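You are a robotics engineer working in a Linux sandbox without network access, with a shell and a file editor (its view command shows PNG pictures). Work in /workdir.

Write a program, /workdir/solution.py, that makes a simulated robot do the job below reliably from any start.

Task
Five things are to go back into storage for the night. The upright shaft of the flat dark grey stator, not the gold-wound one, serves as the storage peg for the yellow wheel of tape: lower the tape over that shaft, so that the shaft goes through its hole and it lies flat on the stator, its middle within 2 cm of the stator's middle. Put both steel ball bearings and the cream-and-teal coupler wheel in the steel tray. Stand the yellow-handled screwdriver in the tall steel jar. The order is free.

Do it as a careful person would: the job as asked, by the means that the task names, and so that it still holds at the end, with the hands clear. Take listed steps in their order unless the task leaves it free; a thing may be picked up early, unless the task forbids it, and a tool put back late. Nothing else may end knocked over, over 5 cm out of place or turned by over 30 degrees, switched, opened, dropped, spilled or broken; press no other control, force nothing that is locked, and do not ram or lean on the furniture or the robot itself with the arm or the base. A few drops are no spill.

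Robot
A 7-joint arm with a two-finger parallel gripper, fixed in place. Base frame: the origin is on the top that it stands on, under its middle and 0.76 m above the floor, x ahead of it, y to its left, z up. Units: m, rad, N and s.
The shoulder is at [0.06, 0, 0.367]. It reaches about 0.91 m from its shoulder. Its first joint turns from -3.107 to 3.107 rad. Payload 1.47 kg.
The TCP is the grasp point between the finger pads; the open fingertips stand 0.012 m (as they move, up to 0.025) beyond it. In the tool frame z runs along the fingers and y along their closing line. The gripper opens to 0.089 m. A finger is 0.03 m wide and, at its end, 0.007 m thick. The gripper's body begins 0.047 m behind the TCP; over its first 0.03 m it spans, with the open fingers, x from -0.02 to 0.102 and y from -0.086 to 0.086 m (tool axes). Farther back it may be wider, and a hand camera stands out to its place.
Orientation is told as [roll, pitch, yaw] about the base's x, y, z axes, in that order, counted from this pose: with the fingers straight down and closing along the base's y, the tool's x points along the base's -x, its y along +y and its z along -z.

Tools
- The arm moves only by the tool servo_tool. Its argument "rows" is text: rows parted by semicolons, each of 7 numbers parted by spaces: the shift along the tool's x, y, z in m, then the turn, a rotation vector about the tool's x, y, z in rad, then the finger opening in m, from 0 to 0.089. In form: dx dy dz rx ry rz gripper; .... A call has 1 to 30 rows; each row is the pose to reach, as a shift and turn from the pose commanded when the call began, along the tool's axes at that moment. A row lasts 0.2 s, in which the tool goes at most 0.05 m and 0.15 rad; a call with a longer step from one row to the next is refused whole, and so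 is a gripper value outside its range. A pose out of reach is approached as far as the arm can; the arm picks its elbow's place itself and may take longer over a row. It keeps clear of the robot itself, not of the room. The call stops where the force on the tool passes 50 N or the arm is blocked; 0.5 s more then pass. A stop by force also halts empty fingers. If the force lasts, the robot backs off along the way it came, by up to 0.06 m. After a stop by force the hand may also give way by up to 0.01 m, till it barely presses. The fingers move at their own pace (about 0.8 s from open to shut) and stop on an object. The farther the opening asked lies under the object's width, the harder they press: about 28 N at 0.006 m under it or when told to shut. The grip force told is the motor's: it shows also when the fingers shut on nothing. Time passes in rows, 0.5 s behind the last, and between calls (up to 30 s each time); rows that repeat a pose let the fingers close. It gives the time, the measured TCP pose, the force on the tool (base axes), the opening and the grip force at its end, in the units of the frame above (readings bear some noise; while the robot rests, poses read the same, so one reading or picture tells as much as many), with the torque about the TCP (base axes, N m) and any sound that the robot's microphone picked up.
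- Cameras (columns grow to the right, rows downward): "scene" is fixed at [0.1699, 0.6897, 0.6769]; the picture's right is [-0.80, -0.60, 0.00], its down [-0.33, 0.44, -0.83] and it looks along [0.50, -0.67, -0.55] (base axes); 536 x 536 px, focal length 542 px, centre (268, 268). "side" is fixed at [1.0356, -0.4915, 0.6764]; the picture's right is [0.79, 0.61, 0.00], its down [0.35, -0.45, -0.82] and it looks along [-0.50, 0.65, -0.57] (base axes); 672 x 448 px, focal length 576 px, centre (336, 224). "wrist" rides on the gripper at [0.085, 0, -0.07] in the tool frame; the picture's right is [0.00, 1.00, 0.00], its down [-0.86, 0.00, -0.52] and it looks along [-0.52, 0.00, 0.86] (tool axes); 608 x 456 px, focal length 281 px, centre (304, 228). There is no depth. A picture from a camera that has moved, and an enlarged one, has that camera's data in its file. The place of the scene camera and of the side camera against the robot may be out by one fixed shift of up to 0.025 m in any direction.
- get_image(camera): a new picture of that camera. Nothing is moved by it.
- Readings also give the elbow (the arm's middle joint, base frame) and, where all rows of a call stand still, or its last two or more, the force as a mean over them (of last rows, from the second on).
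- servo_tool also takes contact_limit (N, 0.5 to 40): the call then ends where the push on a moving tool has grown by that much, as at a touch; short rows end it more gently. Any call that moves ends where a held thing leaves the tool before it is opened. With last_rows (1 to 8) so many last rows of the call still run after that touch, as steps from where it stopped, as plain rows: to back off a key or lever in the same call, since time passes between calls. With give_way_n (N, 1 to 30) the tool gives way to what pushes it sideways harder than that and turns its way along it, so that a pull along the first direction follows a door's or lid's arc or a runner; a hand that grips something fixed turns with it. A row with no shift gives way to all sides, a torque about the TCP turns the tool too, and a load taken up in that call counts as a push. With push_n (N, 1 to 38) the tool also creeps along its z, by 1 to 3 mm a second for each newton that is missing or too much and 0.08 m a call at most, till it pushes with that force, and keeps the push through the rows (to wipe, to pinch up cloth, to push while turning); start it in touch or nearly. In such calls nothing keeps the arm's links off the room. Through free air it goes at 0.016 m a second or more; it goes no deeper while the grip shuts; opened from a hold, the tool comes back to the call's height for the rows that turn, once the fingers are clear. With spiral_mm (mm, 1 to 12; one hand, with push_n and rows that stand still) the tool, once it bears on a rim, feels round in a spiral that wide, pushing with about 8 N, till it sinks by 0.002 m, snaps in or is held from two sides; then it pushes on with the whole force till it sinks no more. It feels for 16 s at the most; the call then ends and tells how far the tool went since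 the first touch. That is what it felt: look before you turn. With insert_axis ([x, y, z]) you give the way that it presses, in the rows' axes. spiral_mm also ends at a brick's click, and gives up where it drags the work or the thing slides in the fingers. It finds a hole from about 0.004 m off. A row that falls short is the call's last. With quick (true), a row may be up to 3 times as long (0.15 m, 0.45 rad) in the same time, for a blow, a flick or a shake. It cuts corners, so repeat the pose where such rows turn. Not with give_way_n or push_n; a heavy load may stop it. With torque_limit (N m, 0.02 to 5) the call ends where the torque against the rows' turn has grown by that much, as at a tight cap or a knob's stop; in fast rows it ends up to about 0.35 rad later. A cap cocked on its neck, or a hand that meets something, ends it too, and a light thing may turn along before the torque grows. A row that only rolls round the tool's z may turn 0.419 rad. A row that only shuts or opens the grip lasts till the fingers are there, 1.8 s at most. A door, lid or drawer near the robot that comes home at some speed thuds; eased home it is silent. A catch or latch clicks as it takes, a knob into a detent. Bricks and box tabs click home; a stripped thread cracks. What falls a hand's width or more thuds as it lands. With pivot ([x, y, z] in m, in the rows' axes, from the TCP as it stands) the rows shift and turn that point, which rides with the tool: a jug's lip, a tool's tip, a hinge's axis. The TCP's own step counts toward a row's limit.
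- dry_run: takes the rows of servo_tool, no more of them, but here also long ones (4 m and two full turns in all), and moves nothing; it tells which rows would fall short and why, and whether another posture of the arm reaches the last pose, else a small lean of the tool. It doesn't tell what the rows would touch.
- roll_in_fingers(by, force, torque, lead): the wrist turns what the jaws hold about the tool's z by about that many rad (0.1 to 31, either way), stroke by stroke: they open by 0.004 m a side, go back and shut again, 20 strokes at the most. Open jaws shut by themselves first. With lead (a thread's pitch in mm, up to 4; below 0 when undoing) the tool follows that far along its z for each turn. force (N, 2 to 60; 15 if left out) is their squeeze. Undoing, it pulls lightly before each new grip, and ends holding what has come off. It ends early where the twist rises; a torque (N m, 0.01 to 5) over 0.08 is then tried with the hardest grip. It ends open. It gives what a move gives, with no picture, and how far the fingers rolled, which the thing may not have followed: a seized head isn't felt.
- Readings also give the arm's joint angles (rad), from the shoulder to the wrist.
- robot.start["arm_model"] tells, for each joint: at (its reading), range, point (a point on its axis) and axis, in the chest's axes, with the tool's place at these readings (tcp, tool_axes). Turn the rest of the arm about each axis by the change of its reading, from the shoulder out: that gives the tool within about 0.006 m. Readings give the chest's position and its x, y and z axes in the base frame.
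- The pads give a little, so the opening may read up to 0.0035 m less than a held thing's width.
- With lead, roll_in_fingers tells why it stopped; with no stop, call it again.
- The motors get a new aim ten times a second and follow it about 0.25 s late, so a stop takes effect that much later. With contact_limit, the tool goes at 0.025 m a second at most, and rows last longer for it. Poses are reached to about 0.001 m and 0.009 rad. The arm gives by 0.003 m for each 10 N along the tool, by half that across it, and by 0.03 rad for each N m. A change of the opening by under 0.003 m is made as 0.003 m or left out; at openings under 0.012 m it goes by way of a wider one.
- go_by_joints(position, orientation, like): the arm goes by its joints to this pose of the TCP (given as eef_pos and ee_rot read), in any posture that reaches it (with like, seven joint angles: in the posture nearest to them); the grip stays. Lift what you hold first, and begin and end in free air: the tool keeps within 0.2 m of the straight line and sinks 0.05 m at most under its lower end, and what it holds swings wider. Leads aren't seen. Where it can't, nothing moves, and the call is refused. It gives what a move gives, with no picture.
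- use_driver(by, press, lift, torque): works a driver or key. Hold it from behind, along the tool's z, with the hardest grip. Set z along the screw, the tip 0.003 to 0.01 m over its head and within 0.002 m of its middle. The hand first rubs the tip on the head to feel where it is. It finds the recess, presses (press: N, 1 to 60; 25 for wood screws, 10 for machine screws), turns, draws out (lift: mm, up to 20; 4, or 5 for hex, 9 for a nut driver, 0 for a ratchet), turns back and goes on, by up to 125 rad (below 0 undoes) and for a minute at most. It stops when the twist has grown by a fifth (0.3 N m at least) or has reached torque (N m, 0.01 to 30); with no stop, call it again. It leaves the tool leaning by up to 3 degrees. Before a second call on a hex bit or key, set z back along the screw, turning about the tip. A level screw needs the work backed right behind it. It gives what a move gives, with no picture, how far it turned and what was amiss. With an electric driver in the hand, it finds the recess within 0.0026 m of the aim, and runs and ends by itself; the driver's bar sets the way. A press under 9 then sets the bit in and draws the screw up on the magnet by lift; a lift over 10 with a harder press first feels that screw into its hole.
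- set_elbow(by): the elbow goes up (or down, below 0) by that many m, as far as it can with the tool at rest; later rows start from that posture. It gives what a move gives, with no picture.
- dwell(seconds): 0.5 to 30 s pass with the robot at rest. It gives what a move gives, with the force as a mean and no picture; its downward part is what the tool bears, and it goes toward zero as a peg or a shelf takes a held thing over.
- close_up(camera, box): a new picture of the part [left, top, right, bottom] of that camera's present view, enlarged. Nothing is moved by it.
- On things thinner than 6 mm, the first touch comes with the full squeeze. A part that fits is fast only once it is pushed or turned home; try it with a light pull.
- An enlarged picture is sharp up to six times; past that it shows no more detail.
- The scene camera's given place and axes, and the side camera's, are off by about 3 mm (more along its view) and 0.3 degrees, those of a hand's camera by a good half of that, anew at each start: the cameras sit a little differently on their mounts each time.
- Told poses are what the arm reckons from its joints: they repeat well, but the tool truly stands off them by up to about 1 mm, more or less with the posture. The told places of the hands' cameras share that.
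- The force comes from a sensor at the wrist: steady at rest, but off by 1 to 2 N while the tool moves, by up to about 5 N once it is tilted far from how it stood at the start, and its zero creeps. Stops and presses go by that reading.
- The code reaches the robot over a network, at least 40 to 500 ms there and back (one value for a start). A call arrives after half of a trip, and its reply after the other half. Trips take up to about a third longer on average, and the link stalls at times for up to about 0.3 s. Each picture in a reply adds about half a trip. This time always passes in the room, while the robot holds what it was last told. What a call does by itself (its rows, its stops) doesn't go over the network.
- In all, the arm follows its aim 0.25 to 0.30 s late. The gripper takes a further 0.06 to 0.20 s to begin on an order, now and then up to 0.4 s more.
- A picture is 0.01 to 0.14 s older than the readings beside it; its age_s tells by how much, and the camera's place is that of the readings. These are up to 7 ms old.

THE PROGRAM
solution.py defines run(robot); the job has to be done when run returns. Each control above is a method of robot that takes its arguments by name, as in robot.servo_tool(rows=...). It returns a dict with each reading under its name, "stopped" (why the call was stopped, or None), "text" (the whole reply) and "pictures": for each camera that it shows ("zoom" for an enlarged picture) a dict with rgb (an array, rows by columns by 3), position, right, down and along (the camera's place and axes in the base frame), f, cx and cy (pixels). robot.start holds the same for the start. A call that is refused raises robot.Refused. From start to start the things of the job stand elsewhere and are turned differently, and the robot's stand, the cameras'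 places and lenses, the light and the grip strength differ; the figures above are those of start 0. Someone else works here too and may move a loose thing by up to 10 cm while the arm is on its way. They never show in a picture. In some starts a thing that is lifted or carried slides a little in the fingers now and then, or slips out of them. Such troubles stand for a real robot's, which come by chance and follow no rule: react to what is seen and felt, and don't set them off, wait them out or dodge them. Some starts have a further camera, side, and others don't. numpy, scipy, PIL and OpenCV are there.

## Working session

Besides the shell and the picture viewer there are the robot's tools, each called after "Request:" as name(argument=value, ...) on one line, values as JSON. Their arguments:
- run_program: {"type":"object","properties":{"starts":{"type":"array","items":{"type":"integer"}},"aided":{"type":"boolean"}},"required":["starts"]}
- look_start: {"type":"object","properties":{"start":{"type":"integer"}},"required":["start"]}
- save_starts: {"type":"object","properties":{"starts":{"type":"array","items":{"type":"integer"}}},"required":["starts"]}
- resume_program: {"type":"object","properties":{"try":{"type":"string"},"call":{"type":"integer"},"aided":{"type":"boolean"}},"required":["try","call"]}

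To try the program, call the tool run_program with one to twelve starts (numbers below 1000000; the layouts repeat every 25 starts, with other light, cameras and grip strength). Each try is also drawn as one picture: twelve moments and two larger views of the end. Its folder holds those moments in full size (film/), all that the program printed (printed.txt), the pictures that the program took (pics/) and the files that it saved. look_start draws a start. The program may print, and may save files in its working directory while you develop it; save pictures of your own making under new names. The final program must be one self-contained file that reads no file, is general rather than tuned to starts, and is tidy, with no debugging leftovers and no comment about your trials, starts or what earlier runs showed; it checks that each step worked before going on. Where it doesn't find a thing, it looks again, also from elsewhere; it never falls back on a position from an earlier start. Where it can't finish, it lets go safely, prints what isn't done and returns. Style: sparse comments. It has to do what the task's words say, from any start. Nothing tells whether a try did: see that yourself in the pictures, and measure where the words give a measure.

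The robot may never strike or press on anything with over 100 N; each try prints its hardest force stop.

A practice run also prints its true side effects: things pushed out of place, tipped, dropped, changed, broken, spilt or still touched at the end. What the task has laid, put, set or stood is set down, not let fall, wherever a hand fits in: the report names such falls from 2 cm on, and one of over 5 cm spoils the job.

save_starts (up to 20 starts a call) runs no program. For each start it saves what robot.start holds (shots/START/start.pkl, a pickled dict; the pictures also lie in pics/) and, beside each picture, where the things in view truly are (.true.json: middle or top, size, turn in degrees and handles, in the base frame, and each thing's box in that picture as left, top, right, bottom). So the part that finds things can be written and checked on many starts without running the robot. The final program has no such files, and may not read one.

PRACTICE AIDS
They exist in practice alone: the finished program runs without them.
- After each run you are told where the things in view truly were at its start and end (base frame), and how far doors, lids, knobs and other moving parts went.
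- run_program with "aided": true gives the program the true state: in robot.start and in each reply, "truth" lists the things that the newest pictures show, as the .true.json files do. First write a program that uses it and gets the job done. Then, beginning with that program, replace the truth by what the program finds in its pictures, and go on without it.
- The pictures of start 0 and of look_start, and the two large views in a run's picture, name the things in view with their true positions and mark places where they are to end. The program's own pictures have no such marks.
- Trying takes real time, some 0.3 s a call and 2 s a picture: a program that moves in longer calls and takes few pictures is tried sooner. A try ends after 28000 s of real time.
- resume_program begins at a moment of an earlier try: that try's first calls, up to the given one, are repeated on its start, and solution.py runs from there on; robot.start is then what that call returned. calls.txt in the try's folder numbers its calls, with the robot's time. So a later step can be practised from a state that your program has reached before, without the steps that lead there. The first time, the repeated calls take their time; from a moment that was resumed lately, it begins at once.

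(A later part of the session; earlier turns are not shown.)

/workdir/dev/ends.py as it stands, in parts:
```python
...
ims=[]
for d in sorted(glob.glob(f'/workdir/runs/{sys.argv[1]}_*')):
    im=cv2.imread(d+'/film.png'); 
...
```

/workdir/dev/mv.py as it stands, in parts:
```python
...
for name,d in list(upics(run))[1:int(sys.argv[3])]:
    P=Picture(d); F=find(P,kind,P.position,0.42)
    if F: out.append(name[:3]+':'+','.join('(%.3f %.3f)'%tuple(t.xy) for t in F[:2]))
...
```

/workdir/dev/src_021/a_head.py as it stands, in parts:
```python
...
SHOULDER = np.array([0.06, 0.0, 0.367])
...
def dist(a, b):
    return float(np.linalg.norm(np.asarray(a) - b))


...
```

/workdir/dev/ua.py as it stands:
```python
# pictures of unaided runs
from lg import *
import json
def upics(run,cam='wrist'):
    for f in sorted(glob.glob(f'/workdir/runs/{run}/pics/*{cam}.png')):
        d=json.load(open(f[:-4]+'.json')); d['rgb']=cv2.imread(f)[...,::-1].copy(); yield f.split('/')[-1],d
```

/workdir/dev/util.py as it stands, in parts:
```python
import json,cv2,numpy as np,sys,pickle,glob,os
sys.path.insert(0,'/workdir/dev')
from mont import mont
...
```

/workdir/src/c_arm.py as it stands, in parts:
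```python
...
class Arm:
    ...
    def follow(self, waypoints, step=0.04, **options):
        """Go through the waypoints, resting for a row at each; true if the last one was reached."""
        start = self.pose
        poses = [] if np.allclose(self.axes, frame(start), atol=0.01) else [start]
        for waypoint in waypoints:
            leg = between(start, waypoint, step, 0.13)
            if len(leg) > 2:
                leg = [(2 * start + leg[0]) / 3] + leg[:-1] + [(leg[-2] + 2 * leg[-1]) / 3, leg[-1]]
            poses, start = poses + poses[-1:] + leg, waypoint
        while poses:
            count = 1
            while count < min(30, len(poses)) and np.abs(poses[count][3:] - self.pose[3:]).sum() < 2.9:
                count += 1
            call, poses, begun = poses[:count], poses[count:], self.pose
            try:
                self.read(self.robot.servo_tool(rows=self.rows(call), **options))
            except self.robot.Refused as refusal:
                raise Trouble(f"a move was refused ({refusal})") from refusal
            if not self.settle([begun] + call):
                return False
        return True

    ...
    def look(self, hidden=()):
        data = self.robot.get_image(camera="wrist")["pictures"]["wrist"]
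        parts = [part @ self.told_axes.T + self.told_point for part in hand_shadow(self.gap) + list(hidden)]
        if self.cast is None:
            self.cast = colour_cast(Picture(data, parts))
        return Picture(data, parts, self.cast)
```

Request:
run_program(starts=[600000,610001,620002,630004,640008,650010,660012,670015,680016,690017,700019,710021])

```text
start 600000: the program ran to its end; ended at 232 s after 122 calls; force stops 0; side effects: none; picture: runs/031_start600000/film.png
truly, at the start (base frame, m): insulating tape roll middle [0.717, 0.129, 0.009], turned -71.0 degrees; half-stripped stator middle [0.54, 0.284, 0.013], turned 8.0 degrees; ball bearing middle [0.569, 0.166, 0.005], turned -114.0 degrees; steel parts tray middle [0.77, -0.01, 0.018], turned 90.0 degrees; ball bearing middle [0.405, 0.128, 0.005], turned -16.0 degrees; mixer coupler middle [0.61, 0.09, 0.013], turned -118.0 degrees; yellow screwdriver middle [0.383, 0.036, 0.008], turned 70.0 degrees; steel mixer jar middle [0.903, 0.18, 0.061], turned 6.0 degrees; blue pipe stand middle [0.735, 0.338, 0.048], turned 0.0 degrees; test probe middle [0.416, 0.168, 0.003], turned 90.0 degrees
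truly, at the end (base frame, m): insulating tape roll middle [0.542, 0.284, 0.034], turned -83.0 degrees; half-stripped stator middle [0.54, 0.284, 0.013], turned 8.0 degrees; ball bearing middle [0.76, -0.037, 0.009], turned -108.0 degrees; steel parts tray middle [0.77, -0.01, 0.018], turned 90.0 degrees; ball bearing middle [0.721, 0.014, 0.009], turned -21.0 degrees; mixer coupler middle [0.816, 0.0, 0.017], turned -112.0 degrees; yellow screwdriver middle [0.9, 0.14, 0.113], turned 87.0 degrees; steel mixer jar middle [0.903, 0.18, 0.061], turned 6.0 degrees; blue pipe stand middle [0.735, 0.338, 0.048], turned 0.0 degrees; 128 mm rewound stator middle [0.735, 0.344, 0.131], turned 0.0 degrees; rotor shell middle [0.735, 0.344, 0.12], turned 0.0 degrees; blue motor shaft middle [0.599, 0.415, 0.077], turned to -0.0 degrees (shut 0.0, open 360.0); stator shaft middle [0.54, 0.284, 0.046], slid to 0.0 (shut 0.0, open 0.01); 124 mm rewound stator middle [0.465, 0.576, 0.263], turned 0.0 degrees; split pin packet middle [0.45, 0.574, 0.278], turned 20.0 degrees; 124 mm burnt stator middle [0.464, 0.576, 0.237], turned -17.0 degrees
truly, parts that move: stator shaft slides from 0 (shut) to 10 (open) mm: 0 at the start, 0 to 0 on the way, 0 at the end; blue motor shaft turns from 0 (shut) to 360 (open) degrees: -0 at the start, -0 to -0 on the way, -0 at the end; brown motor shaft turns from 0 (shut) to 360 (open) degrees: -0 at the start, -0 to -0 on the way, -0 at the end
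Setback with a ball bearing: stopped in row 7: the held thing left the tool; the commanded pose is now the measured one.

start 610001: the program ran to its end; ended at 225 s after 105 calls; force stops 0; side effects: none; picture: runs/031_start610001/film.png
truly, at the start (base frame, m): insulating tape roll middle [0.657, 0.151, 0.009], turned -172.0 degrees; half-stripped stator middle [0.49, 0.284, 0.013], turned 8.0 degrees; ball bearing middle [0.56, 0.085, 0.005], turned -15.0 degrees; steel parts tray middle [0.753, 0.003, 0.018], turned 97.0 degrees; ball bearing middle [0.488, 0.16, 0.005], turned -80.0 degrees; mixer coupler middle [0.541, -0.049, 0.013], turned -163.0 degrees; yellow screwdriver middle [0.333, 0.036, 0.008], turned 70.0 degrees; steel mixer jar middle [0.837, 0.182, 0.061], turned -169.0 degrees; blue pipe stand middle [0.685, 0.338, 0.048], turned 0.0 degrees
truly, at the end (base frame, m): insulating tape roll middle [0.491, 0.284, 0.034], turned 179.0 degrees; half-stripped stator middle [0.49, 0.284, 0.013], turned 8.0 degrees; ball bearing middle [0.7, 0.023, 0.009], turned -22.0 degrees; steel parts tray middle [0.753, 0.003, 0.018], turned 97.0 degrees; ball bearing middle [0.746, -0.021, 0.009], turned -73.0 degrees; mixer coupler middle [0.786, 0.029, 0.017], turned -120.0 degrees; yellow screwdriver middle [0.826, 0.142, 0.114], turned 108.0 degrees; steel mixer jar middle [0.837, 0.182, 0.061], turned -169.0 degrees; blue pipe stand middle [0.685, 0.338, 0.048], turned 0.0 degrees; 128 mm rewound stator middle [0.685, 0.344, 0.131], turned 0.0 degrees; rotor shell middle [0.685, 0.344, 0.12], turned 0.0 degrees; stator shaft middle [0.49, 0.284, 0.046], slid to -0.0 (shut 0.0, open 0.01); marker cap middle [0.598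, 0.291, 0.006], turned -45.0 degrees; blue motor shaft middle [0.549, 0.415, 0.077], turned to -0.0 degrees (shut 0.0, open 360.0); corrugated card pad middle [0.756, 0.246, 0.002], turned 0.0 degrees; ceiling fan motor middle [0.542, 0.431, 0.028], turned 0.0 degrees
truly, parts that move: stator shaft slides from 0 (shut) to 10 (open) mm: 0 at the start, 0 to 0 on the way, -0 at the end; blue motor shaft turns from 0 (shut) to 360 (open) degrees: -0 at the start, -0 to -0 on the way, -0 at the end

start 620002: the program ran to its end; ended at 313 s after 139 calls; force stops 0; side effects: none; picture: runs/031_start620002/film.png
truly, at the start (base frame, m): insulating tape roll middle [0.726, 0.201, 0.009], turned -160.0 degrees; half-stripped stator middle [0.598, 0.187, 0.013], turned 93.0 degrees; ball bearing middle [0.371, 0.154, 0.005], turned -41.0 degrees; steel parts tray middle [0.839, -0.028, 0.018], turned 108.0 degrees; ball bearing middle [0.466, 0.129, 0.005], turned -78.0 degrees; mixer coupler middle [0.624, 0.043, 0.013], turned -172.0 degrees; yellow screwdriver middle [0.433, 0.036, 0.008], turned 70.0 degrees; steel mixer jar middle [0.84, 0.148, 0.062], turned 0.0 degrees; blue pipe stand middle [0.785, 0.338, 0.048], turned 0.0 degrees; test probe middle [0.466, 0.168, 0.003], turned 90.0 degrees; stator shaft middle [0.598, 0.187, 0.046], slid to 0.0 (shut 0.0, open 0.01); test probe middle [0.473, 0.188, 0.003], turned 90.0 degrees; test lead middle [0.41, 0.288, 0.028]; test lead middle [0.419, 0.298, 0.03]; slot paper offcut middle [0.341, 0.268, 0.0], its own corners [[0.33, 0.248, 0.0], [0.362, 0.276, 0.0], [0.351, 0.288, 0.0], [0.32, 0.26, 0.0]], 100% lying open; charging cable middle [0.244, 0.256, 0.029]
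truly, at the end (base frame, m): insulating tape roll middle [0.598, 0.187, 0.034], turned -158.0 degrees; half-stripped stator middle [0.598, 0.187, 0.013], turned 93.0 degrees; ball bearing middle [0.779, -0.017, 0.009], turned -35.0 degrees; steel parts tray middle [0.839, -0.028, 0.018], turned 108.0 degrees; ball bearing middle [0.796, -0.074, 0.009], turned -3.0 degrees; mixer coupler middle [0.848, -0.022, 0.017], turned -159.0 degrees; yellow screwdriver middle [0.854, 0.108, 0.111], turned 97.0 degrees; steel mixer jar middle [0.84, 0.148, 0.062], turned 0.0 degrees; blue pipe stand middle [0.785, 0.338, 0.048], turned 0.0 degrees; stator shaft middle [0.598, 0.187, 0.046], slid to 0.0 (shut 0.0, open 0.01); test probe middle [0.466, 0.168, 0.003], turned 90.0 degrees; test probe middle [0.473, 0.188, 0.003], turned 90.0 degrees; test lead middle [0.41, 0.288, 0.028]; test lead middle [0.419, 0.298, 0.03]; slot paper offcut middle [0.341, 0.268, 0.0], its own corners [[0.33, 0.248, 0.0], [0.362, 0.276, 0.0], [0.351, 0.288, 0.0], [0.32, 0.26, 0.0]], 100% lying open; sound bar power key middle [0.323, 0.341, 0.05], slid to -0.0 (shut 0.0, open 0.002)
truly, parts that move: stator shaft slides from 0 (shut) to 10 (open) mm: 0 at the start, 0 to 0 on the way, 0 at the end; sound bar power key slides from 0 (shut) to 2 (open) mm: -0 at the start, -0 to -0 on the way, -0 at the end; blue motor shaft turns from 0 (shut) to 360 (open) degrees: -0 at the start, -0 to -0 on the way, -0 at the end
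Setback with the screwdriver: stopped in row 5: the held thing left the tool; the commanded pose is now the measured one.
Setback with the screwdriver: stopped in row 5: the held thing left the tool; the commanded pose is now the measured one.
Setback with the screwdriver: stopped in row 5: the held thing left the tool; the commanded pose is now the measured one.

start 630004: the program ran to its end; ended at 235 s after 122 calls; force stops 0; side effects: none; picture: runs/031_start630004/film.png
truly, at the start (base frame, m): insulating tape roll middle [0.643, 0.187, 0.009], turned -1.0 degrees; half-stripped stator middle [0.49, 0.284, 0.013], turned 8.0 degrees; ball bearing middle [0.606, 0.062, 0.005], turned 65.0 degrees; steel parts tray middle [0.781, -0.011, 0.018], turned 89.0 degrees; ball bearing middle [0.402, 0.129, 0.005], turned 40.0 degrees; mixer coupler middle [0.585, -0.064, 0.013], turned -6.0 degrees; yellow screwdriver middle [0.333, 0.036, 0.008], turned 70.0 degrees; steel mixer jar middle [0.868, 0.17, 0.061], turned -127.0 degrees; blue pipe stand middle [0.726, 0.356, 0.048], turned -82.0 degrees; test probe middle [0.366, 0.168, 0.003], turned 90.0 degrees; test probe middle [0.373, 0.188, 0.003], turned 90.0 degrees; stator shaft middle [0.49, 0.284, 0.046], slid to 0.0 (shut 0.0, open 0.01); test lead middle [0.31, 0.288, 0.028]; test lead middle [0.319, 0.298, 0.03]
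truly, at the end (base frame, m): insulating tape roll middle [0.491, 0.284, 0.034], turned 4.0 degrees; half-stripped stator middle [0.49, 0.284, 0.013], turned 8.0 degrees; ball bearing middle [0.753, -0.046, 0.009], turned 140.0 degrees; steel parts tray middle [0.781, -0.011, 0.018], turned 89.0 degrees; ball bearing middle [0.729, 0.014, 0.009], turned 37.0 degrees; mixer coupler middle [0.816, -0.003, 0.017], turned 5.0 degrees; yellow screwdriver middle [0.87, 0.129, 0.113], turned 66.0 degrees; steel mixer jar middle [0.868, 0.17, 0.061], turned -127.0 degrees; blue pipe stand middle [0.726, 0.356, 0.048], turned -82.0 degrees; 128 mm rewound stator middle [0.732, 0.357, 0.131], turned -82.0 degrees; rotor shell middle [0.732, 0.357, 0.12], turned -82.0 degrees; blue motor shaft middle [0.549, 0.415, 0.077], turned to -0.0 degrees (shut 0.0, open 360.0); stator shaft middle [0.49, 0.284, 0.046], slid to 0.0 (shut 0.0, open 0.01); 124 mm rewound stator middle [0.415, 0.576, 0.263], turned 0.0 degrees; brown motor shaft middle [0.666, 0.535, 0.08], turned to -0.0 degrees (shut 0.0, open 360.0); split pin packet middle [0.4, 0.574, 0.278], turned 20.0 degrees
truly, parts that move: stator shaft slides from 0 (shut) to 10 (open) mm: 0 at the start, 0 to 0 on the way, 0 at the end; blue motor shaft turns from 0 (shut) to 360 (open) degrees: -0 at the start, -0 to -0 on the way, -0 at the end; brown motor shaft turns from 0 (shut) to 360 (open) degrees: -0 at the start, -0 to -0 on the way, -0 at the end
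Setback with the coupler: the fingers met something on their way down.

start 640008: the program ran to its end; ended at 233 s after 106 calls; force stops 0; side effects: none; picture: runs/031_start640008/film.png
truly, at the start (base frame, m): insulating tape roll middle [0.609, -0.292, 0.009], turned -46.0 degrees; half-stripped stator middle [0.547, -0.145, 0.013], turned -37.0 degrees; ball bearing middle [0.353, -0.353, 0.005], turned -107.0 degrees; steel parts tray middle [0.468, -0.51, 0.018], turned 136.0 degrees; ball bearing middle [0.33, -0.447, 0.005], turned 3.0 degrees; mixer coupler middle [0.483, -0.268, 0.013], turned 47.0 degrees; yellow screwdriver middle [0.261, -0.21, 0.008], turned 25.0 degrees; steel mixer jar middle [0.588, -0.657, 0.061], turned -149.0 degrees; blue pipe stand middle [0.723, -0.245, 0.048], turned -45.0 degrees; 130 mm rewound stator middle [0.611, 0.21, 0.338], turned -45.0 degrees; 130 mm burnt stator middle [0.611, 0.21, 0.312], turned 1.0 degrees; 130 mm old stator middle [0.611, 0.21, 0.287], turned -35.0 degrees; split pin packet middle [0.689, 0.123, 0.278], turned -25.0 degrees; 130 mm old stator middle [0.61, 0.21, 0.262], turned -178.0 degrees; 110 mm eight-pole stator middle [0.502, 0.294, 0.289], turned -45.0 degrees; 124 mm rewound stator middle [0.701, 0.114, 0.263], turned -45.0 degrees
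truly, at the end (base frame, m): insulating tape roll middle [0.545, -0.144, 0.034], turned -46.0 degrees; half-stripped stator middle [0.547, -0.145, 0.013], turned -37.0 degrees; ball bearing middle [0.461, -0.482, 0.009], turned -106.0 degrees; steel parts tray middle [0.468, -0.51, 0.018], turned 136.0 degrees; ball bearing middle [0.423, -0.537, 0.009], turned 5.0 degrees; mixer coupler middle [0.522, -0.495, 0.017], turned 38.0 degrees; yellow screwdriver middle [0.549, -0.669, 0.114], turned 21.0 degrees; steel mixer jar middle [0.588, -0.657, 0.061], turned -149.0 degrees; blue pipe stand middle [0.723, -0.245, 0.048], turned -45.0 degrees
truly, parts that move: stator shaft slides from 0 (shut) to 10 (open) mm: 0 at the start, 0 to 0 on the way, 0 at the end; blue motor shaft turns from 0 (shut) to 360 (open) degrees: -0 at the start, -0 to -0 on the way, -0 at the end

start 650010: the program ran to its end; ended at 276 s after 127 calls; force stops 0; side effects: none; picture: runs/031_start650010/film.png
truly, at the start (base frame, m): insulating tape roll middle [0.628, 0.173, 0.009], turned 106.0 degrees; half-stripped stator middle [0.49, 0.284, 0.013], turned 8.0 degrees; ball bearing middle [0.408, -0.062, 0.005], turned 38.0 degrees; steel parts tray middle [0.839, 0.004, 0.018], turned -91.0 degrees; ball bearing middle [0.363, 0.127, 0.005], turned -125.0 degrees; mixer coupler middle [0.518, -0.014, 0.013], turned -158.0 degrees; yellow screwdriver middle [0.333, 0.036, 0.008], turned 70.0 degrees; steel mixer jar middle [0.869, 0.174, 0.061], turned 53.0 degrees; blue pipe stand middle [0.685, 0.338, 0.048], turned 0.0 degrees; test probe middle [0.366, 0.168, 0.003], turned 90.0 degrees; test probe middle [0.373, 0.188, 0.003], turned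 90.0 degrees; stator shaft middle [0.49, 0.284, 0.046], slid to 0.0 (shut 0.0, open 0.01); test lead middle [0.31, 0.288, 0.028]; test lead middle [0.319, 0.298, 0.03]
truly, at the end (base frame, m): insulating tape roll middle [0.49, 0.285, 0.034], turned 117.0 degrees; half-stripped stator middle [0.49, 0.284, 0.013], turned 8.0 degrees; ball bearing middle [0.784, 0.042, 0.009], turned 17.0 degrees; steel parts tray middle [0.839, 0.004, 0.018], turned -91.0 degrees; ball bearing middle [0.785, -0.007, 0.009], turned -126.0 degrees; mixer coupler middle [0.859, -0.004, 0.017], turned -158.0 degrees; yellow screwdriver middle [0.865, 0.133, 0.113], turned 49.0 degrees; steel mixer jar middle [0.869, 0.174, 0.061], turned 53.0 degrees; blue pipe stand middle [0.685, 0.338, 0.048], turned 0.0 degrees; 128 mm rewound stator middle [0.685, 0.344, 0.131], turned 0.0 degrees; rotor shell middle [0.685, 0.344, 0.12], turned 0.0 degrees; blue motor shaft middle [0.549, 0.415, 0.077], turned to -0.0 degrees (shut 0.0, open 360.0); 124 mm rewound stator middle [0.415, 0.576, 0.263], turned 0.0 degrees; split pin packet middle [0.4, 0.574, 0.278], turned 20.0 degrees; 124 mm burnt stator middle [0.414, 0.576, 0.237], turned -17.0 degrees; brown motor shaft middle [0.666, 0.535, 0.08], turned to -0.0 degrees (shut 0.0, open 360.0)
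truly, parts that move: stator shaft slides from 0 (shut) to 10 (open) mm: 0 at the start, 0 to 0 on the way, 0 at the end; blue motor shaft turns from 0 (shut) to 360 (open) degrees: -0 at the start, -0 to -0 on the way, -0 at the end; brown motor shaft turns from 0 (shut) to 360 (open) degrees: -0 at the start, -0 to -0 on the way, -0 at the end
Setback with a ball bearing: stopped in row 1: the held thing left the tool; the commanded pose is now the measured one.

start 660012: the program ran to its end; ended at 233 s after 115 calls; force stops 0; side effects: none; picture: runs/031_start660012/film.png
truly, at the start (base frame, m): insulating tape roll middle [0.261, -0.423, 0.009], turned -134.0 degrees; half-stripped stator middle [0.477, -0.145, 0.013], turned -37.0 degrees; ball bearing middle [0.487, -0.324, 0.005], turned 47.0 degrees; steel parts tray middle [0.412, -0.514, 0.018], turned -120.0 degrees; ball bearing middle [0.272, -0.044, 0.005], turned -148.0 degrees; mixer coupler middle [0.192, -0.378, 0.013], turned -49.0 degrees; yellow screwdriver middle [0.191, -0.21, 0.008], turned 25.0 degrees; steel mixer jar middle [0.683, -0.491, 0.061], turned -55.0 degrees; blue pipe stand middle [0.653, -0.245, 0.048], turned -45.0 degrees
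truly, at the end (base frame, m): insulating tape roll middle [0.477, -0.147, 0.034], turned -135.0 degrees; half-stripped stator middle [0.477, -0.145, 0.013], turned -37.0 degrees; ball bearing middle [0.38, -0.468, 0.009], turned 46.0 degrees; steel parts tray middle [0.412, -0.514, 0.018], turned -120.0 degrees; ball bearing middle [0.437, -0.502, 0.009], turned -152.0 degrees; mixer coupler middle [0.445, -0.555, 0.017], turned -50.0 degrees; yellow screwdriver middle [0.643, -0.504, 0.114], turned 31.0 degrees; steel mixer jar middle [0.683, -0.491, 0.061], turned -55.0 degrees; blue pipe stand middle [0.653, -0.245, 0.048], turned -45.0 degrees; stator shaft middle [0.477, -0.145, 0.046], slid to 0.0 (shut 0.0, open 0.01); test bulb middle [0.547, 0.039, 0.1], turned -33.0 degrees; 128 mm rewound stator middle [0.657, -0.241, 0.131], turned -45.0 degrees; blue motor shaft middle [0.611, -0.094, 0.077], turned to -0.0 degrees (shut 0.0, open 360.0); rotor shell middle [0.657, -0.241, 0.12], turned -45.0 degrees; split pin packet middle [0.618, 0.123, 0.278], turned -25.0 degrees; 124 mm rewound stator middle [0.63, 0.114, 0.263], turned -45.0 degrees
truly, parts that move: stator shaft slides from 0 (shut) to 10 (open) mm: 0 at the start, 0 to 0 on the way, 0 at the end; blue motor shaft turns from 0 (shut) to 360 (open) degrees: -0 at the start, -0 to -0 on the way, -0 at the end; sound bar power key slides from 0 (shut) to 2 (open) mm: -0 at the start, -0 to -0 on the way, -0 at the end; brown motor shaft turns from 0 (shut) to 360 (open) degrees: -0 at the start, -0 to -0 on the way, -0 at the end

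start 670015: the program ran to its end; ended at 228 s after 108 calls; force stops 0; side effects: none; picture: runs/031_start670015/film.png
truly, at the start (base frame, m): insulating tape roll middle [0.718, 0.069, 0.009], turned 76.0 degrees; half-stripped stator middle [0.594, 0.182, 0.013], turned 180.0 degrees; ball bearing middle [0.733, 0.18, 0.005], turned 78.0 degrees; steel parts tray middle [0.82, -0.06, 0.018], turned 90.0 degrees; ball bearing middle [0.624, -0.017, 0.005], turned 113.0 degrees; mixer coupler middle [0.611, -0.108, 0.013], turned 109.0 degrees; yellow screwdriver middle [0.433, -0.014, 0.008], turned 70.0 degrees; steel mixer jar middle [0.886, 0.096, 0.061], turned -98.0 degrees; blue pipe stand middle [0.785, 0.288, 0.048], turned 0.0 degrees
truly, at the end (base frame, m): insulating tape roll middle [0.596, 0.183, 0.034], turned 78.0 degrees; half-stripped stator middle [0.594, 0.182, 0.013], turned 180.0 degrees; ball bearing middle [0.804, -0.07, 0.009], turned 47.0 degrees; steel parts tray middle [0.82, -0.06, 0.018], turned 90.0 degrees; ball bearing middle [0.753, -0.033, 0.009], turned 111.0 degrees; mixer coupler middle [0.855, -0.039, 0.017], turned 128.0 degrees; yellow screwdriver middle [0.878, 0.056, 0.113], turned 84.0 degrees; steel mixer jar middle [0.886, 0.096, 0.061], turned -98.0 degrees; blue pipe stand middle [0.785, 0.288, 0.048], turned 0.0 degrees; stator shaft middle [0.594, 0.182, 0.046], slid to 0.0 (shut 0.0, open 0.01); test probe middle [0.466, 0.118, 0.003], turned 90.0 degrees; test probe middle [0.473, 0.138, 0.003], turned 90.0 degrees; test lead middle [0.41, 0.238, 0.028]; test lead middle [0.419, 0.248, 0.03]; sound bar power key middle [0.323, 0.291, 0.05], slid to -0.0 (shut 0.0, open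 0.002); slot paper offcut middle [0.341, 0.218, 0.0], its own corners [[0.33, 0.198, 0.0], [0.362, 0.226, 0.0], [0.351, 0.238, 0.0], [0.32, 0.21, 0.0]], 100% lying open
truly, parts that move: stator shaft slides from 0 (shut) to 10 (open) mm: 0 at the start, 0 to 0 on the way, 0 at the end; sound bar power key slides from 0 (shut) to 2 (open) mm: -0 at the start, -0 to -0 on the way, -0 at the end; blue motor shaft turns from 0 (shut) to 360 (open) degrees: -0 at the start, -0 to -0 on the way, -0 at the end
Setback with the coupler: it is not in the fingers.

start 680016: the program ran to its end; ended at 277 s after 120 calls; force stops 0; side effects: none; picture: runs/031_start680016/film.png
truly, at the start (base frame, m): insulating tape roll middle [0.742, 0.149, 0.009], turned -60.0 degrees; half-stripped stator middle [0.49, 0.284, 0.013], turned 8.0 degrees; ball bearing middle [0.608, 0.162, 0.005], turned -62.0 degrees; steel parts tray middle [0.719, -0.021, 0.018], turned 84.0 degrees; ball bearing middle [0.273, 0.199, 0.005], turned 57.0 degrees; mixer coupler middle [0.528, -0.025, 0.013], turned 100.0 degrees; yellow screwdriver middle [0.333, 0.036, 0.008], turned 70.0 degrees; steel mixer jar middle [0.854, 0.193, 0.061], turned -2.0 degrees; blue pipe stand middle [0.685, 0.338, 0.048], turned 0.0 degrees; split pin packet middle [0.4, 0.574, 0.278], turned 20.0 degrees; 124 mm rewound stator middle [0.415, 0.576, 0.263], turned 0.0 degrees; 124 mm burnt stator middle [0.414, 0.576, 0.237], turned -17.0 degrees; test bulb middle [0.41, 0.464, 0.1], turned 12.0 degrees; 124 mm old stator middle [0.413, 0.573, 0.212], turned -167.0 degrees; 130 mm rewound stator middle [0.284, 0.58, 0.338], turned 0.0 degrees; 130 mm burnt stator middle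 [0.284, 0.58, 0.312], turned 46.0 degrees
truly, at the end (base frame, m): insulating tape roll middle [0.49, 0.284, 0.034], turned -57.0 degrees; half-stripped stator middle [0.49, 0.284, 0.013], turned 8.0 degrees; ball bearing middle [0.72, 0.003, 0.009], turned -50.0 degrees; steel parts tray middle [0.719, -0.021, 0.018], turned 84.0 degrees; ball bearing middle [0.665, -0.027, 0.009], turned 46.0 degrees; mixer coupler middle [0.762, -0.044, 0.017], turned 58.0 degrees; yellow screwdriver middle [0.853, 0.153, 0.114], turned 92.0 degrees; steel mixer jar middle [0.854, 0.193, 0.061], turned -2.0 degrees; blue pipe stand middle [0.685, 0.338, 0.048], turned 0.0 degrees; 128 mm rewound stator middle [0.685, 0.344, 0.131], turned 0.0 degrees; rotor shell middle [0.685, 0.344, 0.12], turned 0.0 degrees; blue motor shaft middle [0.549, 0.415, 0.077], turned to -0.0 degrees (shut 0.0, open 360.0); stator shaft middle [0.49, 0.284, 0.046], slid to -0.0 (shut 0.0, open 0.01); 124 mm rewound stator middle [0.415, 0.576, 0.263], turned 0.0 degrees; brown motor shaft middle [0.666, 0.535, 0.08], turned to -0.0 degrees (shut 0.0, open 360.0); marker cap middle [0.598, 0.291, 0.006], turned -45.0 degrees
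truly, parts that move: stator shaft slides from 0 (shut) to 10 (open) mm: 0 at the start, 0 to 0 on the way, -0 at the end; blue motor shaft turns from 0 (shut) to 360 (open) degrees: -0 at the start, -0 to -0 on the way, -0 at the end; brown motor shaft turns from 0 (shut) to 360 (open) degrees: -0 at the start, -0 to -0 on the way, -0 at the end; sound bar power key slides from 0 (shut) to 2 (open) mm: -0 at the start, -0 to -0 on the way, -0 at the end
Setback with a ball bearing: it is not in the fingers.

start 690017: the program ran to its end; ended at 218 s after 103 calls; force stops 0; side effects: none; picture: runs/031_start690017/film.png
truly, at the start (base frame, m): insulating tape roll middle [0.593, -0.075, 0.009], turned -16.0 degrees; half-stripped stator middle [0.54, 0.234, 0.013], turned 8.0 degrees; ball bearing middle [0.509, 0.097, 0.005], turned 121.0 degrees; steel parts tray middle [0.77, -0.06, 0.018], turned 90.0 degrees; ball bearing middle [0.668, 0.116, 0.005], turned 76.0 degrees; mixer coupler middle [0.603, 0.0, 0.013], turned -82.0 degrees; yellow screwdriver middle [0.383, -0.014, 0.008], turned 70.0 degrees; steel mixer jar middle [0.878, 0.108, 0.061], turned 35.0 degrees; blue pipe stand middle [0.735, 0.288, 0.048], turned 0.0 degrees
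truly, at the end (base frame, m): insulating tape roll middle [0.541, 0.236, 0.034], turned -16.0 degrees; half-stripped stator middle [0.54, 0.234, 0.013], turned 8.0 degrees; ball bearing middle [0.758, -0.019, 0.009], turned 175.0 degrees; steel parts tray middle [0.77, -0.06, 0.018], turned 90.0 degrees; ball bearing middle [0.718, -0.069, 0.009], turned 77.0 degrees; mixer coupler middle [0.805, -0.068, 0.017], turned -83.0 degrees; yellow screwdriver middle [0.874, 0.068, 0.114], turned 88.0 degrees; steel mixer jar middle [0.878, 0.108, 0.061], turned 35.0 degrees; blue pipe stand middle [0.735, 0.288, 0.048], turned 0.0 degrees; stator shaft middle [0.54, 0.234, 0.046], slid to -0.0 (shut 0.0, open 0.01); test probe middle [0.416, 0.118, 0.003], turned 90.0 degrees; test probe middle [0.423, 0.138, 0.003], turned 90.0 degrees; test lead middle [0.36, 0.238, 0.028]; test lead middle [0.369, 0.248, 0.03]; 128 mm rewound stator middle [0.735, 0.294, 0.131], turned 0.0 degrees; test bulb middle [0.46, 0.414, 0.1], turned 12.0 degrees
truly, parts that move: stator shaft slides from 0 (shut) to 10 (open) mm: 0 at the start, 0 to 0 on the way, -0 at the end; blue motor shaft turns from 0 (shut) to 360 (open) degrees: -0 at the start, -0 to -0 on the way, -0 at the end

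start 700019: the program ran to its end; ended at 266 s after 126 calls; force stops 0; side effects: none; picture: runs/031_start700019/film.png
truly, at the start (base frame, m): insulating tape roll middle [0.629, 0.11, 0.009], turned 91.0 degrees; half-stripped stator middle [0.49, 0.284, 0.013], turned 8.0 degrees; ball bearing middle [0.557, 0.104, 0.005], turned -48.0 degrees; steel parts tray middle [0.731, -0.021, 0.018], turned 88.0 degrees; ball bearing middle [0.278, 0.188, 0.005], turned -55.0 degrees; mixer coupler middle [0.542, -0.003, 0.013], turned -66.0 degrees; yellow screwdriver middle [0.333, 0.036, 0.008], turned 70.0 degrees; steel mixer jar middle [0.818, 0.146, 0.061], turned -175.0 degrees; blue pipe stand middle [0.685, 0.338, 0.048], turned 0.0 degrees
truly, at the end (base frame, m): insulating tape roll middle [0.491, 0.284, 0.034], turned 101.0 degrees; half-stripped stator middle [0.49, 0.284, 0.013], turned 8.0 degrees; ball bearing middle [0.677, -0.043, 0.009], turned -46.0 degrees; steel parts tray middle [0.731, -0.021, 0.018], turned 88.0 degrees; ball bearing middle [0.717, 0.005, 0.009], turned -49.0 degrees; mixer coupler middle [0.774, -0.03, 0.017], turned -70.0 degrees; yellow screwdriver middle [0.817, 0.106, 0.113], turned 88.0 degrees; steel mixer jar middle [0.818, 0.146, 0.061], turned -175.0 degrees; blue pipe stand middle [0.685, 0.338, 0.048], turned 0.0 degrees; 128 mm rewound stator middle [0.685, 0.344, 0.131], turned 0.0 degrees; rotor shell middle [0.685, 0.344, 0.12], turned 0.0 degrees; blue motor shaft middle [0.549, 0.415, 0.077], turned to -0.0 degrees (shut 0.0, open 360.0); stator shaft middle [0.49, 0.284, 0.046], slid to -0.0 (shut 0.0, open 0.01); 124 mm rewound stator middle [0.415, 0.576, 0.263],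 turned 0.0 degrees; brown motor shaft middle [0.666, 0.535, 0.08], turned to -0.0 degrees (shut 0.0, open 360.0); split pin packet middle [0.4, 0.574, 0.278], turned 20.0 degrees
truly, parts that move: stator shaft slides from 0 (shut) to 10 (open) mm: 0 at the start, 0 to 0 on the way, -0 at the end; blue motor shaft turns from 0 (shut) to 360 (open) degrees: -0 at the start, -0 to -0 on the way, -0 at the end; brown motor shaft turns from 0 (shut) to 360 (open) degrees: -0 at the start, -0 to -0 on the way, -0 at the end; sound bar power key slides from 0 (shut) to 2 (open) mm: -0 at the start, -0 to -0 on the way, -0 at the end
Setback with the tape: it is not in the fingers.

start 710021: the program ran to its end; ended at 218 s after 112 calls; force stops 0; side effects: none; picture: runs/031_start710021/film.png
truly, at the start (base frame, m): insulating tape roll middle [0.612, 0.11, 0.009], turned 153.0 degrees; half-stripped stator middle [0.59, 0.284, 0.013], turned 8.0 degrees; ball bearing middle [0.6, -0.007, 0.005], turned 168.0 degrees; steel parts tray middle [0.82, -0.01, 0.018], turned 90.0 degrees; ball bearing middle [0.772, 0.173, 0.005], turned 79.0 degrees; mixer coupler middle [0.65, -0.089, 0.013], turned 171.0 degrees; yellow screwdriver middle [0.433, 0.036, 0.008], turned 70.0 degrees; steel mixer jar middle [0.915, 0.142, 0.061], turned 91.0 degrees; blue pipe stand middle [0.822, 0.355, 0.048], turned 89.0 degrees
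truly, at the end (base frame, m): insulating tape roll middle [0.591, 0.285, 0.034], turned 153.0 degrees; half-stripped stator middle [0.59, 0.284, 0.013], turned 8.0 degrees; ball bearing middle [0.757, -0.031, 0.009], turned 137.0 degrees; steel parts tray middle [0.82, -0.01, 0.018], turned 90.0 degrees; ball bearing middle [0.784, 0.015, 0.009], turned 83.0 degrees; mixer coupler middle [0.835, -0.029, 0.017], turned 155.0 degrees; yellow screwdriver middle [0.917, 0.1, 0.113], turned 87.0 degrees; steel mixer jar middle [0.915, 0.142, 0.061], turned 91.0 degrees; blue pipe stand middle [0.822, 0.355, 0.048], turned 89.0 degrees; 128 mm rewound stator middle [0.816, 0.355, 0.131], turned 89.0 degrees; rotor shell middle [0.816, 0.355, 0.12], turned 89.0 degrees; corrugated card pad middle [0.856, 0.246, 0.002], turned 0.0 degrees; marker cap middle [0.698, 0.291, 0.006], turned -45.0 degrees; stator shaft middle [0.59, 0.284, 0.046], slid to 0.0 (shut 0.0, open 0.01); blue motor shaft middle [0.649, 0.415, 0.077], turned to -0.0 degrees (shut 0.0, open 360.0); ceiling fan motor middle [0.642, 0.431, 0.028], turned 0.0 degrees
truly, parts that move: stator shaft slides from 0 (shut) to 10 (open) mm: 0 at the start, 0 to 0 on the way, 0 at the end; sound bar power key slides from 0 (shut) to 2 (open) mm: -0 at the start, -0 to -0 on the way, -0 at the end; blue motor shaft turns from 0 (shut) to 360 (open) degrees: -0 at the start, -0 to -0 on the way, -0 at the end
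Setback with a ball bearing: stopped in row 1: the held thing left the tool; the commanded pose is now the measured one.
```

```bash
cd /workdir; sed -n 78,139p runs/031_start620002/calls.txt | sed 's/servo_tool/S/;s/get_image/IMG/;s/ s / /' | tr '\n' '|'; python3 - <<'E'
import cv2,numpy as np,glob
F=[f for f in sorted(glob.glob('/workdir/runs/031_start620002/pics/*wrist.png')) if int(f.split('/')[-1][:3])>=76]
print([f.split('/')[-1][:3] for f in F])
ims=[]
for f in F[:20]:
    im=cv2.resize(cv2.imread(f),(320,240),interpolation=cv2.INTER_AREA); cv2.putText(im,f.split('/')[-1][:3],(5,20),0,0.7,(0,0,255),2); ims.append(im)
while len(ims)%5: ims.append(ims[0]*0)
cv2.imwrite('/workdir/v/a.png',np.vstack([np.hstack(ims[i:i+5]) for i in range(0,len(ims),5)]))
E
```

```text
78 175.9 S|79 179.8 S|80 180.0 IMG|81 182.9 S|82 183.1 IMG|83 185.8 S|84 186.1 IMG|85 196.9 S|86 197.2 IMG|87 199.5 S|88 202.9 S|89 204.4 S|90 206.2 S|91 207.6 S|92 208.7 S|93 212.3 S|94 212.8 IMG|95 215.4 S|96 215.7 IMG|97 218.3 S|98 218.6 IMG|99 229.7 S|100 230.1 IMG|101 232.6 S|102 236.1 S|103 237.6 S|104 239.2 S|105 240.7 S|106 241.7 S|107 245.6 S|108 245.8 IMG|109 248.4 S|110 248.7 IMG|111 251.3 S|112 251.6 IMG|113 262.4 S|114 264.9 go_by_joints|115 268.0 S|116 268.3 IMG|117 270.8 S|118 274.3 S|119 275.7 S|120 277.7 S|121 278.1 IMG|122 282.4 S|123 282.6 IMG|124 283.2 dry_run|125 286.1 S|126 286.4 IMG|127 293.4 S|128 294.6 S|129 297.4 S|130 297.6 IMG|131 300.3 S|132 301.7 S|133 303.7 S|134 307.2 S|135 307.5 IMG|136 309.9 S|137 310.2 IMG|138 312.7 S|139 313.0 IMG|['080', '088', '090', '092', '102', '104', '107', '110', '119', '121', '123', '126', '136', '138', '140', '145', '151', '153', '156', '161', '166', '169', '171']
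```

View /workdir/v/a.png

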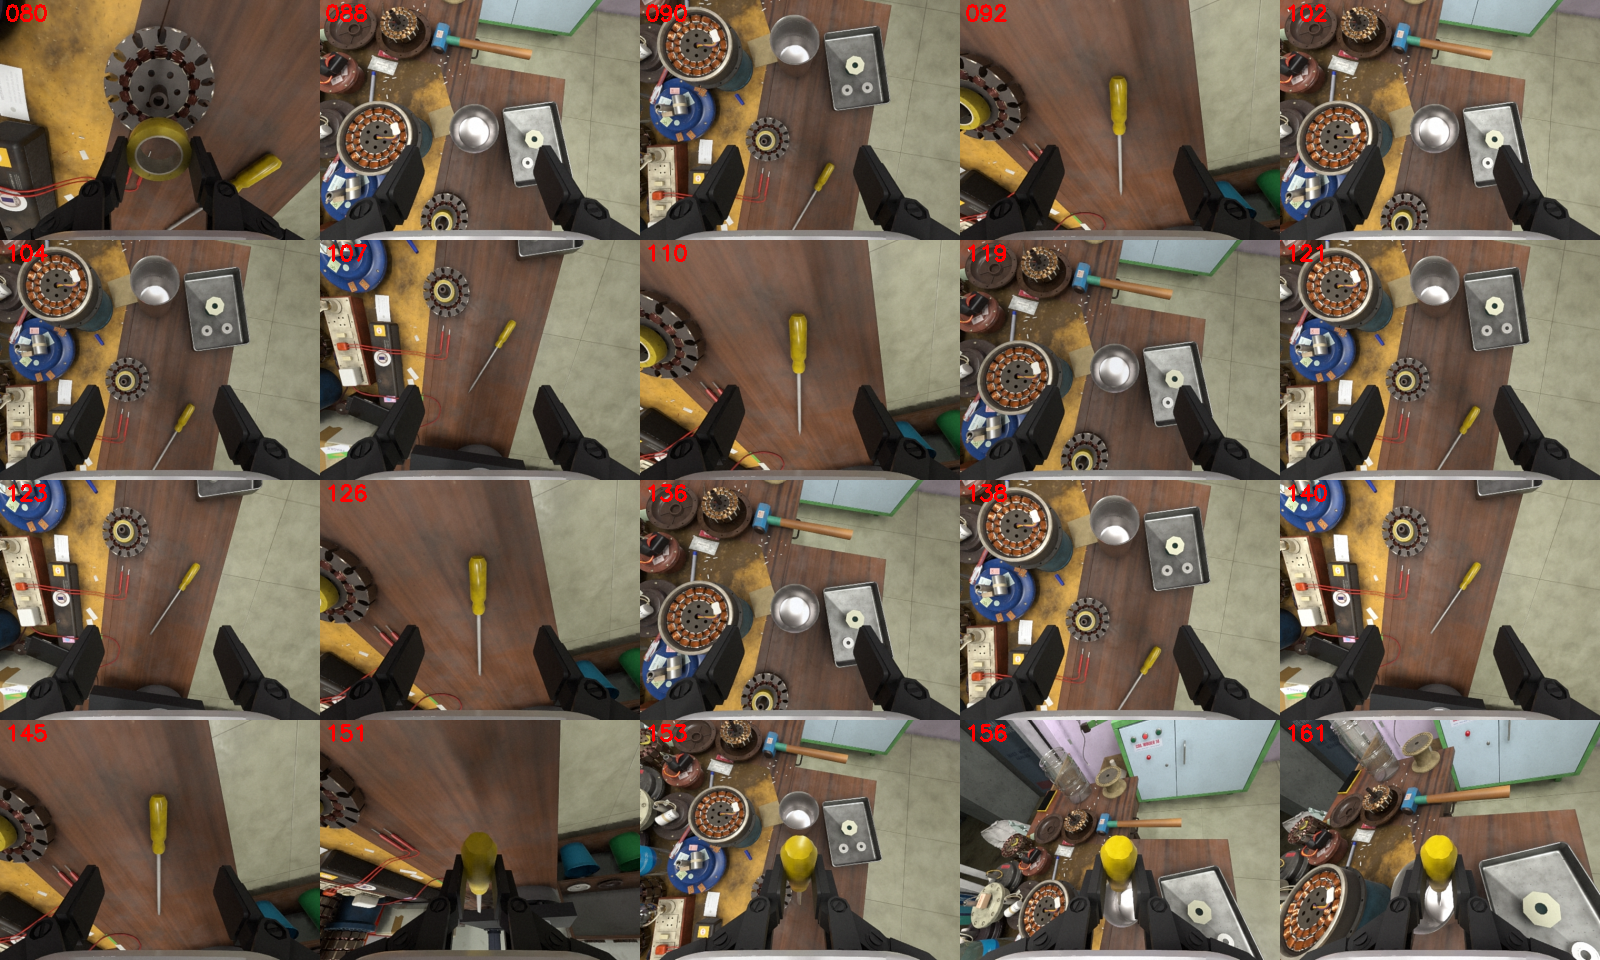

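```bash
cd /workdir; cat > dev/ends2.py <<'E'
import cv2,numpy as np,glob,sys
sys.path.insert(0,'/workdir/dev')
from ua import *
ims=[]
for d in sorted(glob.glob(f'/workdir/runs/{sys.argv[1]}_*')):
    run=d.split('/')[-1]; P=list(upics(run))[-6:]
    k=max(range(len(P)),key=lambda i:(abs(P[i][1]['position'][2]-0.44)<0.03)*(1-abs(dist(P[i][1]['position'][:2],SHOULDER[:2])-0.62))+i*1e-3)
    im=cv2.resize(P[k][1]['rgb'][:380,70:540,::-1],(376,304),interpolation=cv2.INTER_AREA); cv2.putText(im,d.split('start')[1],(5,20),0,0.7,(0,0,255),2); ims.append(im)
while len(ims)%4: ims.append(ims[0]*0)
cv2.imwrite('/workdir/v/a.png',np.vstack([np.hstack(ims[i:i+4]) for i in range(0,len(ims),4)]))
E
python3 dev/ends2.py 031
```

```text
(no output)
```

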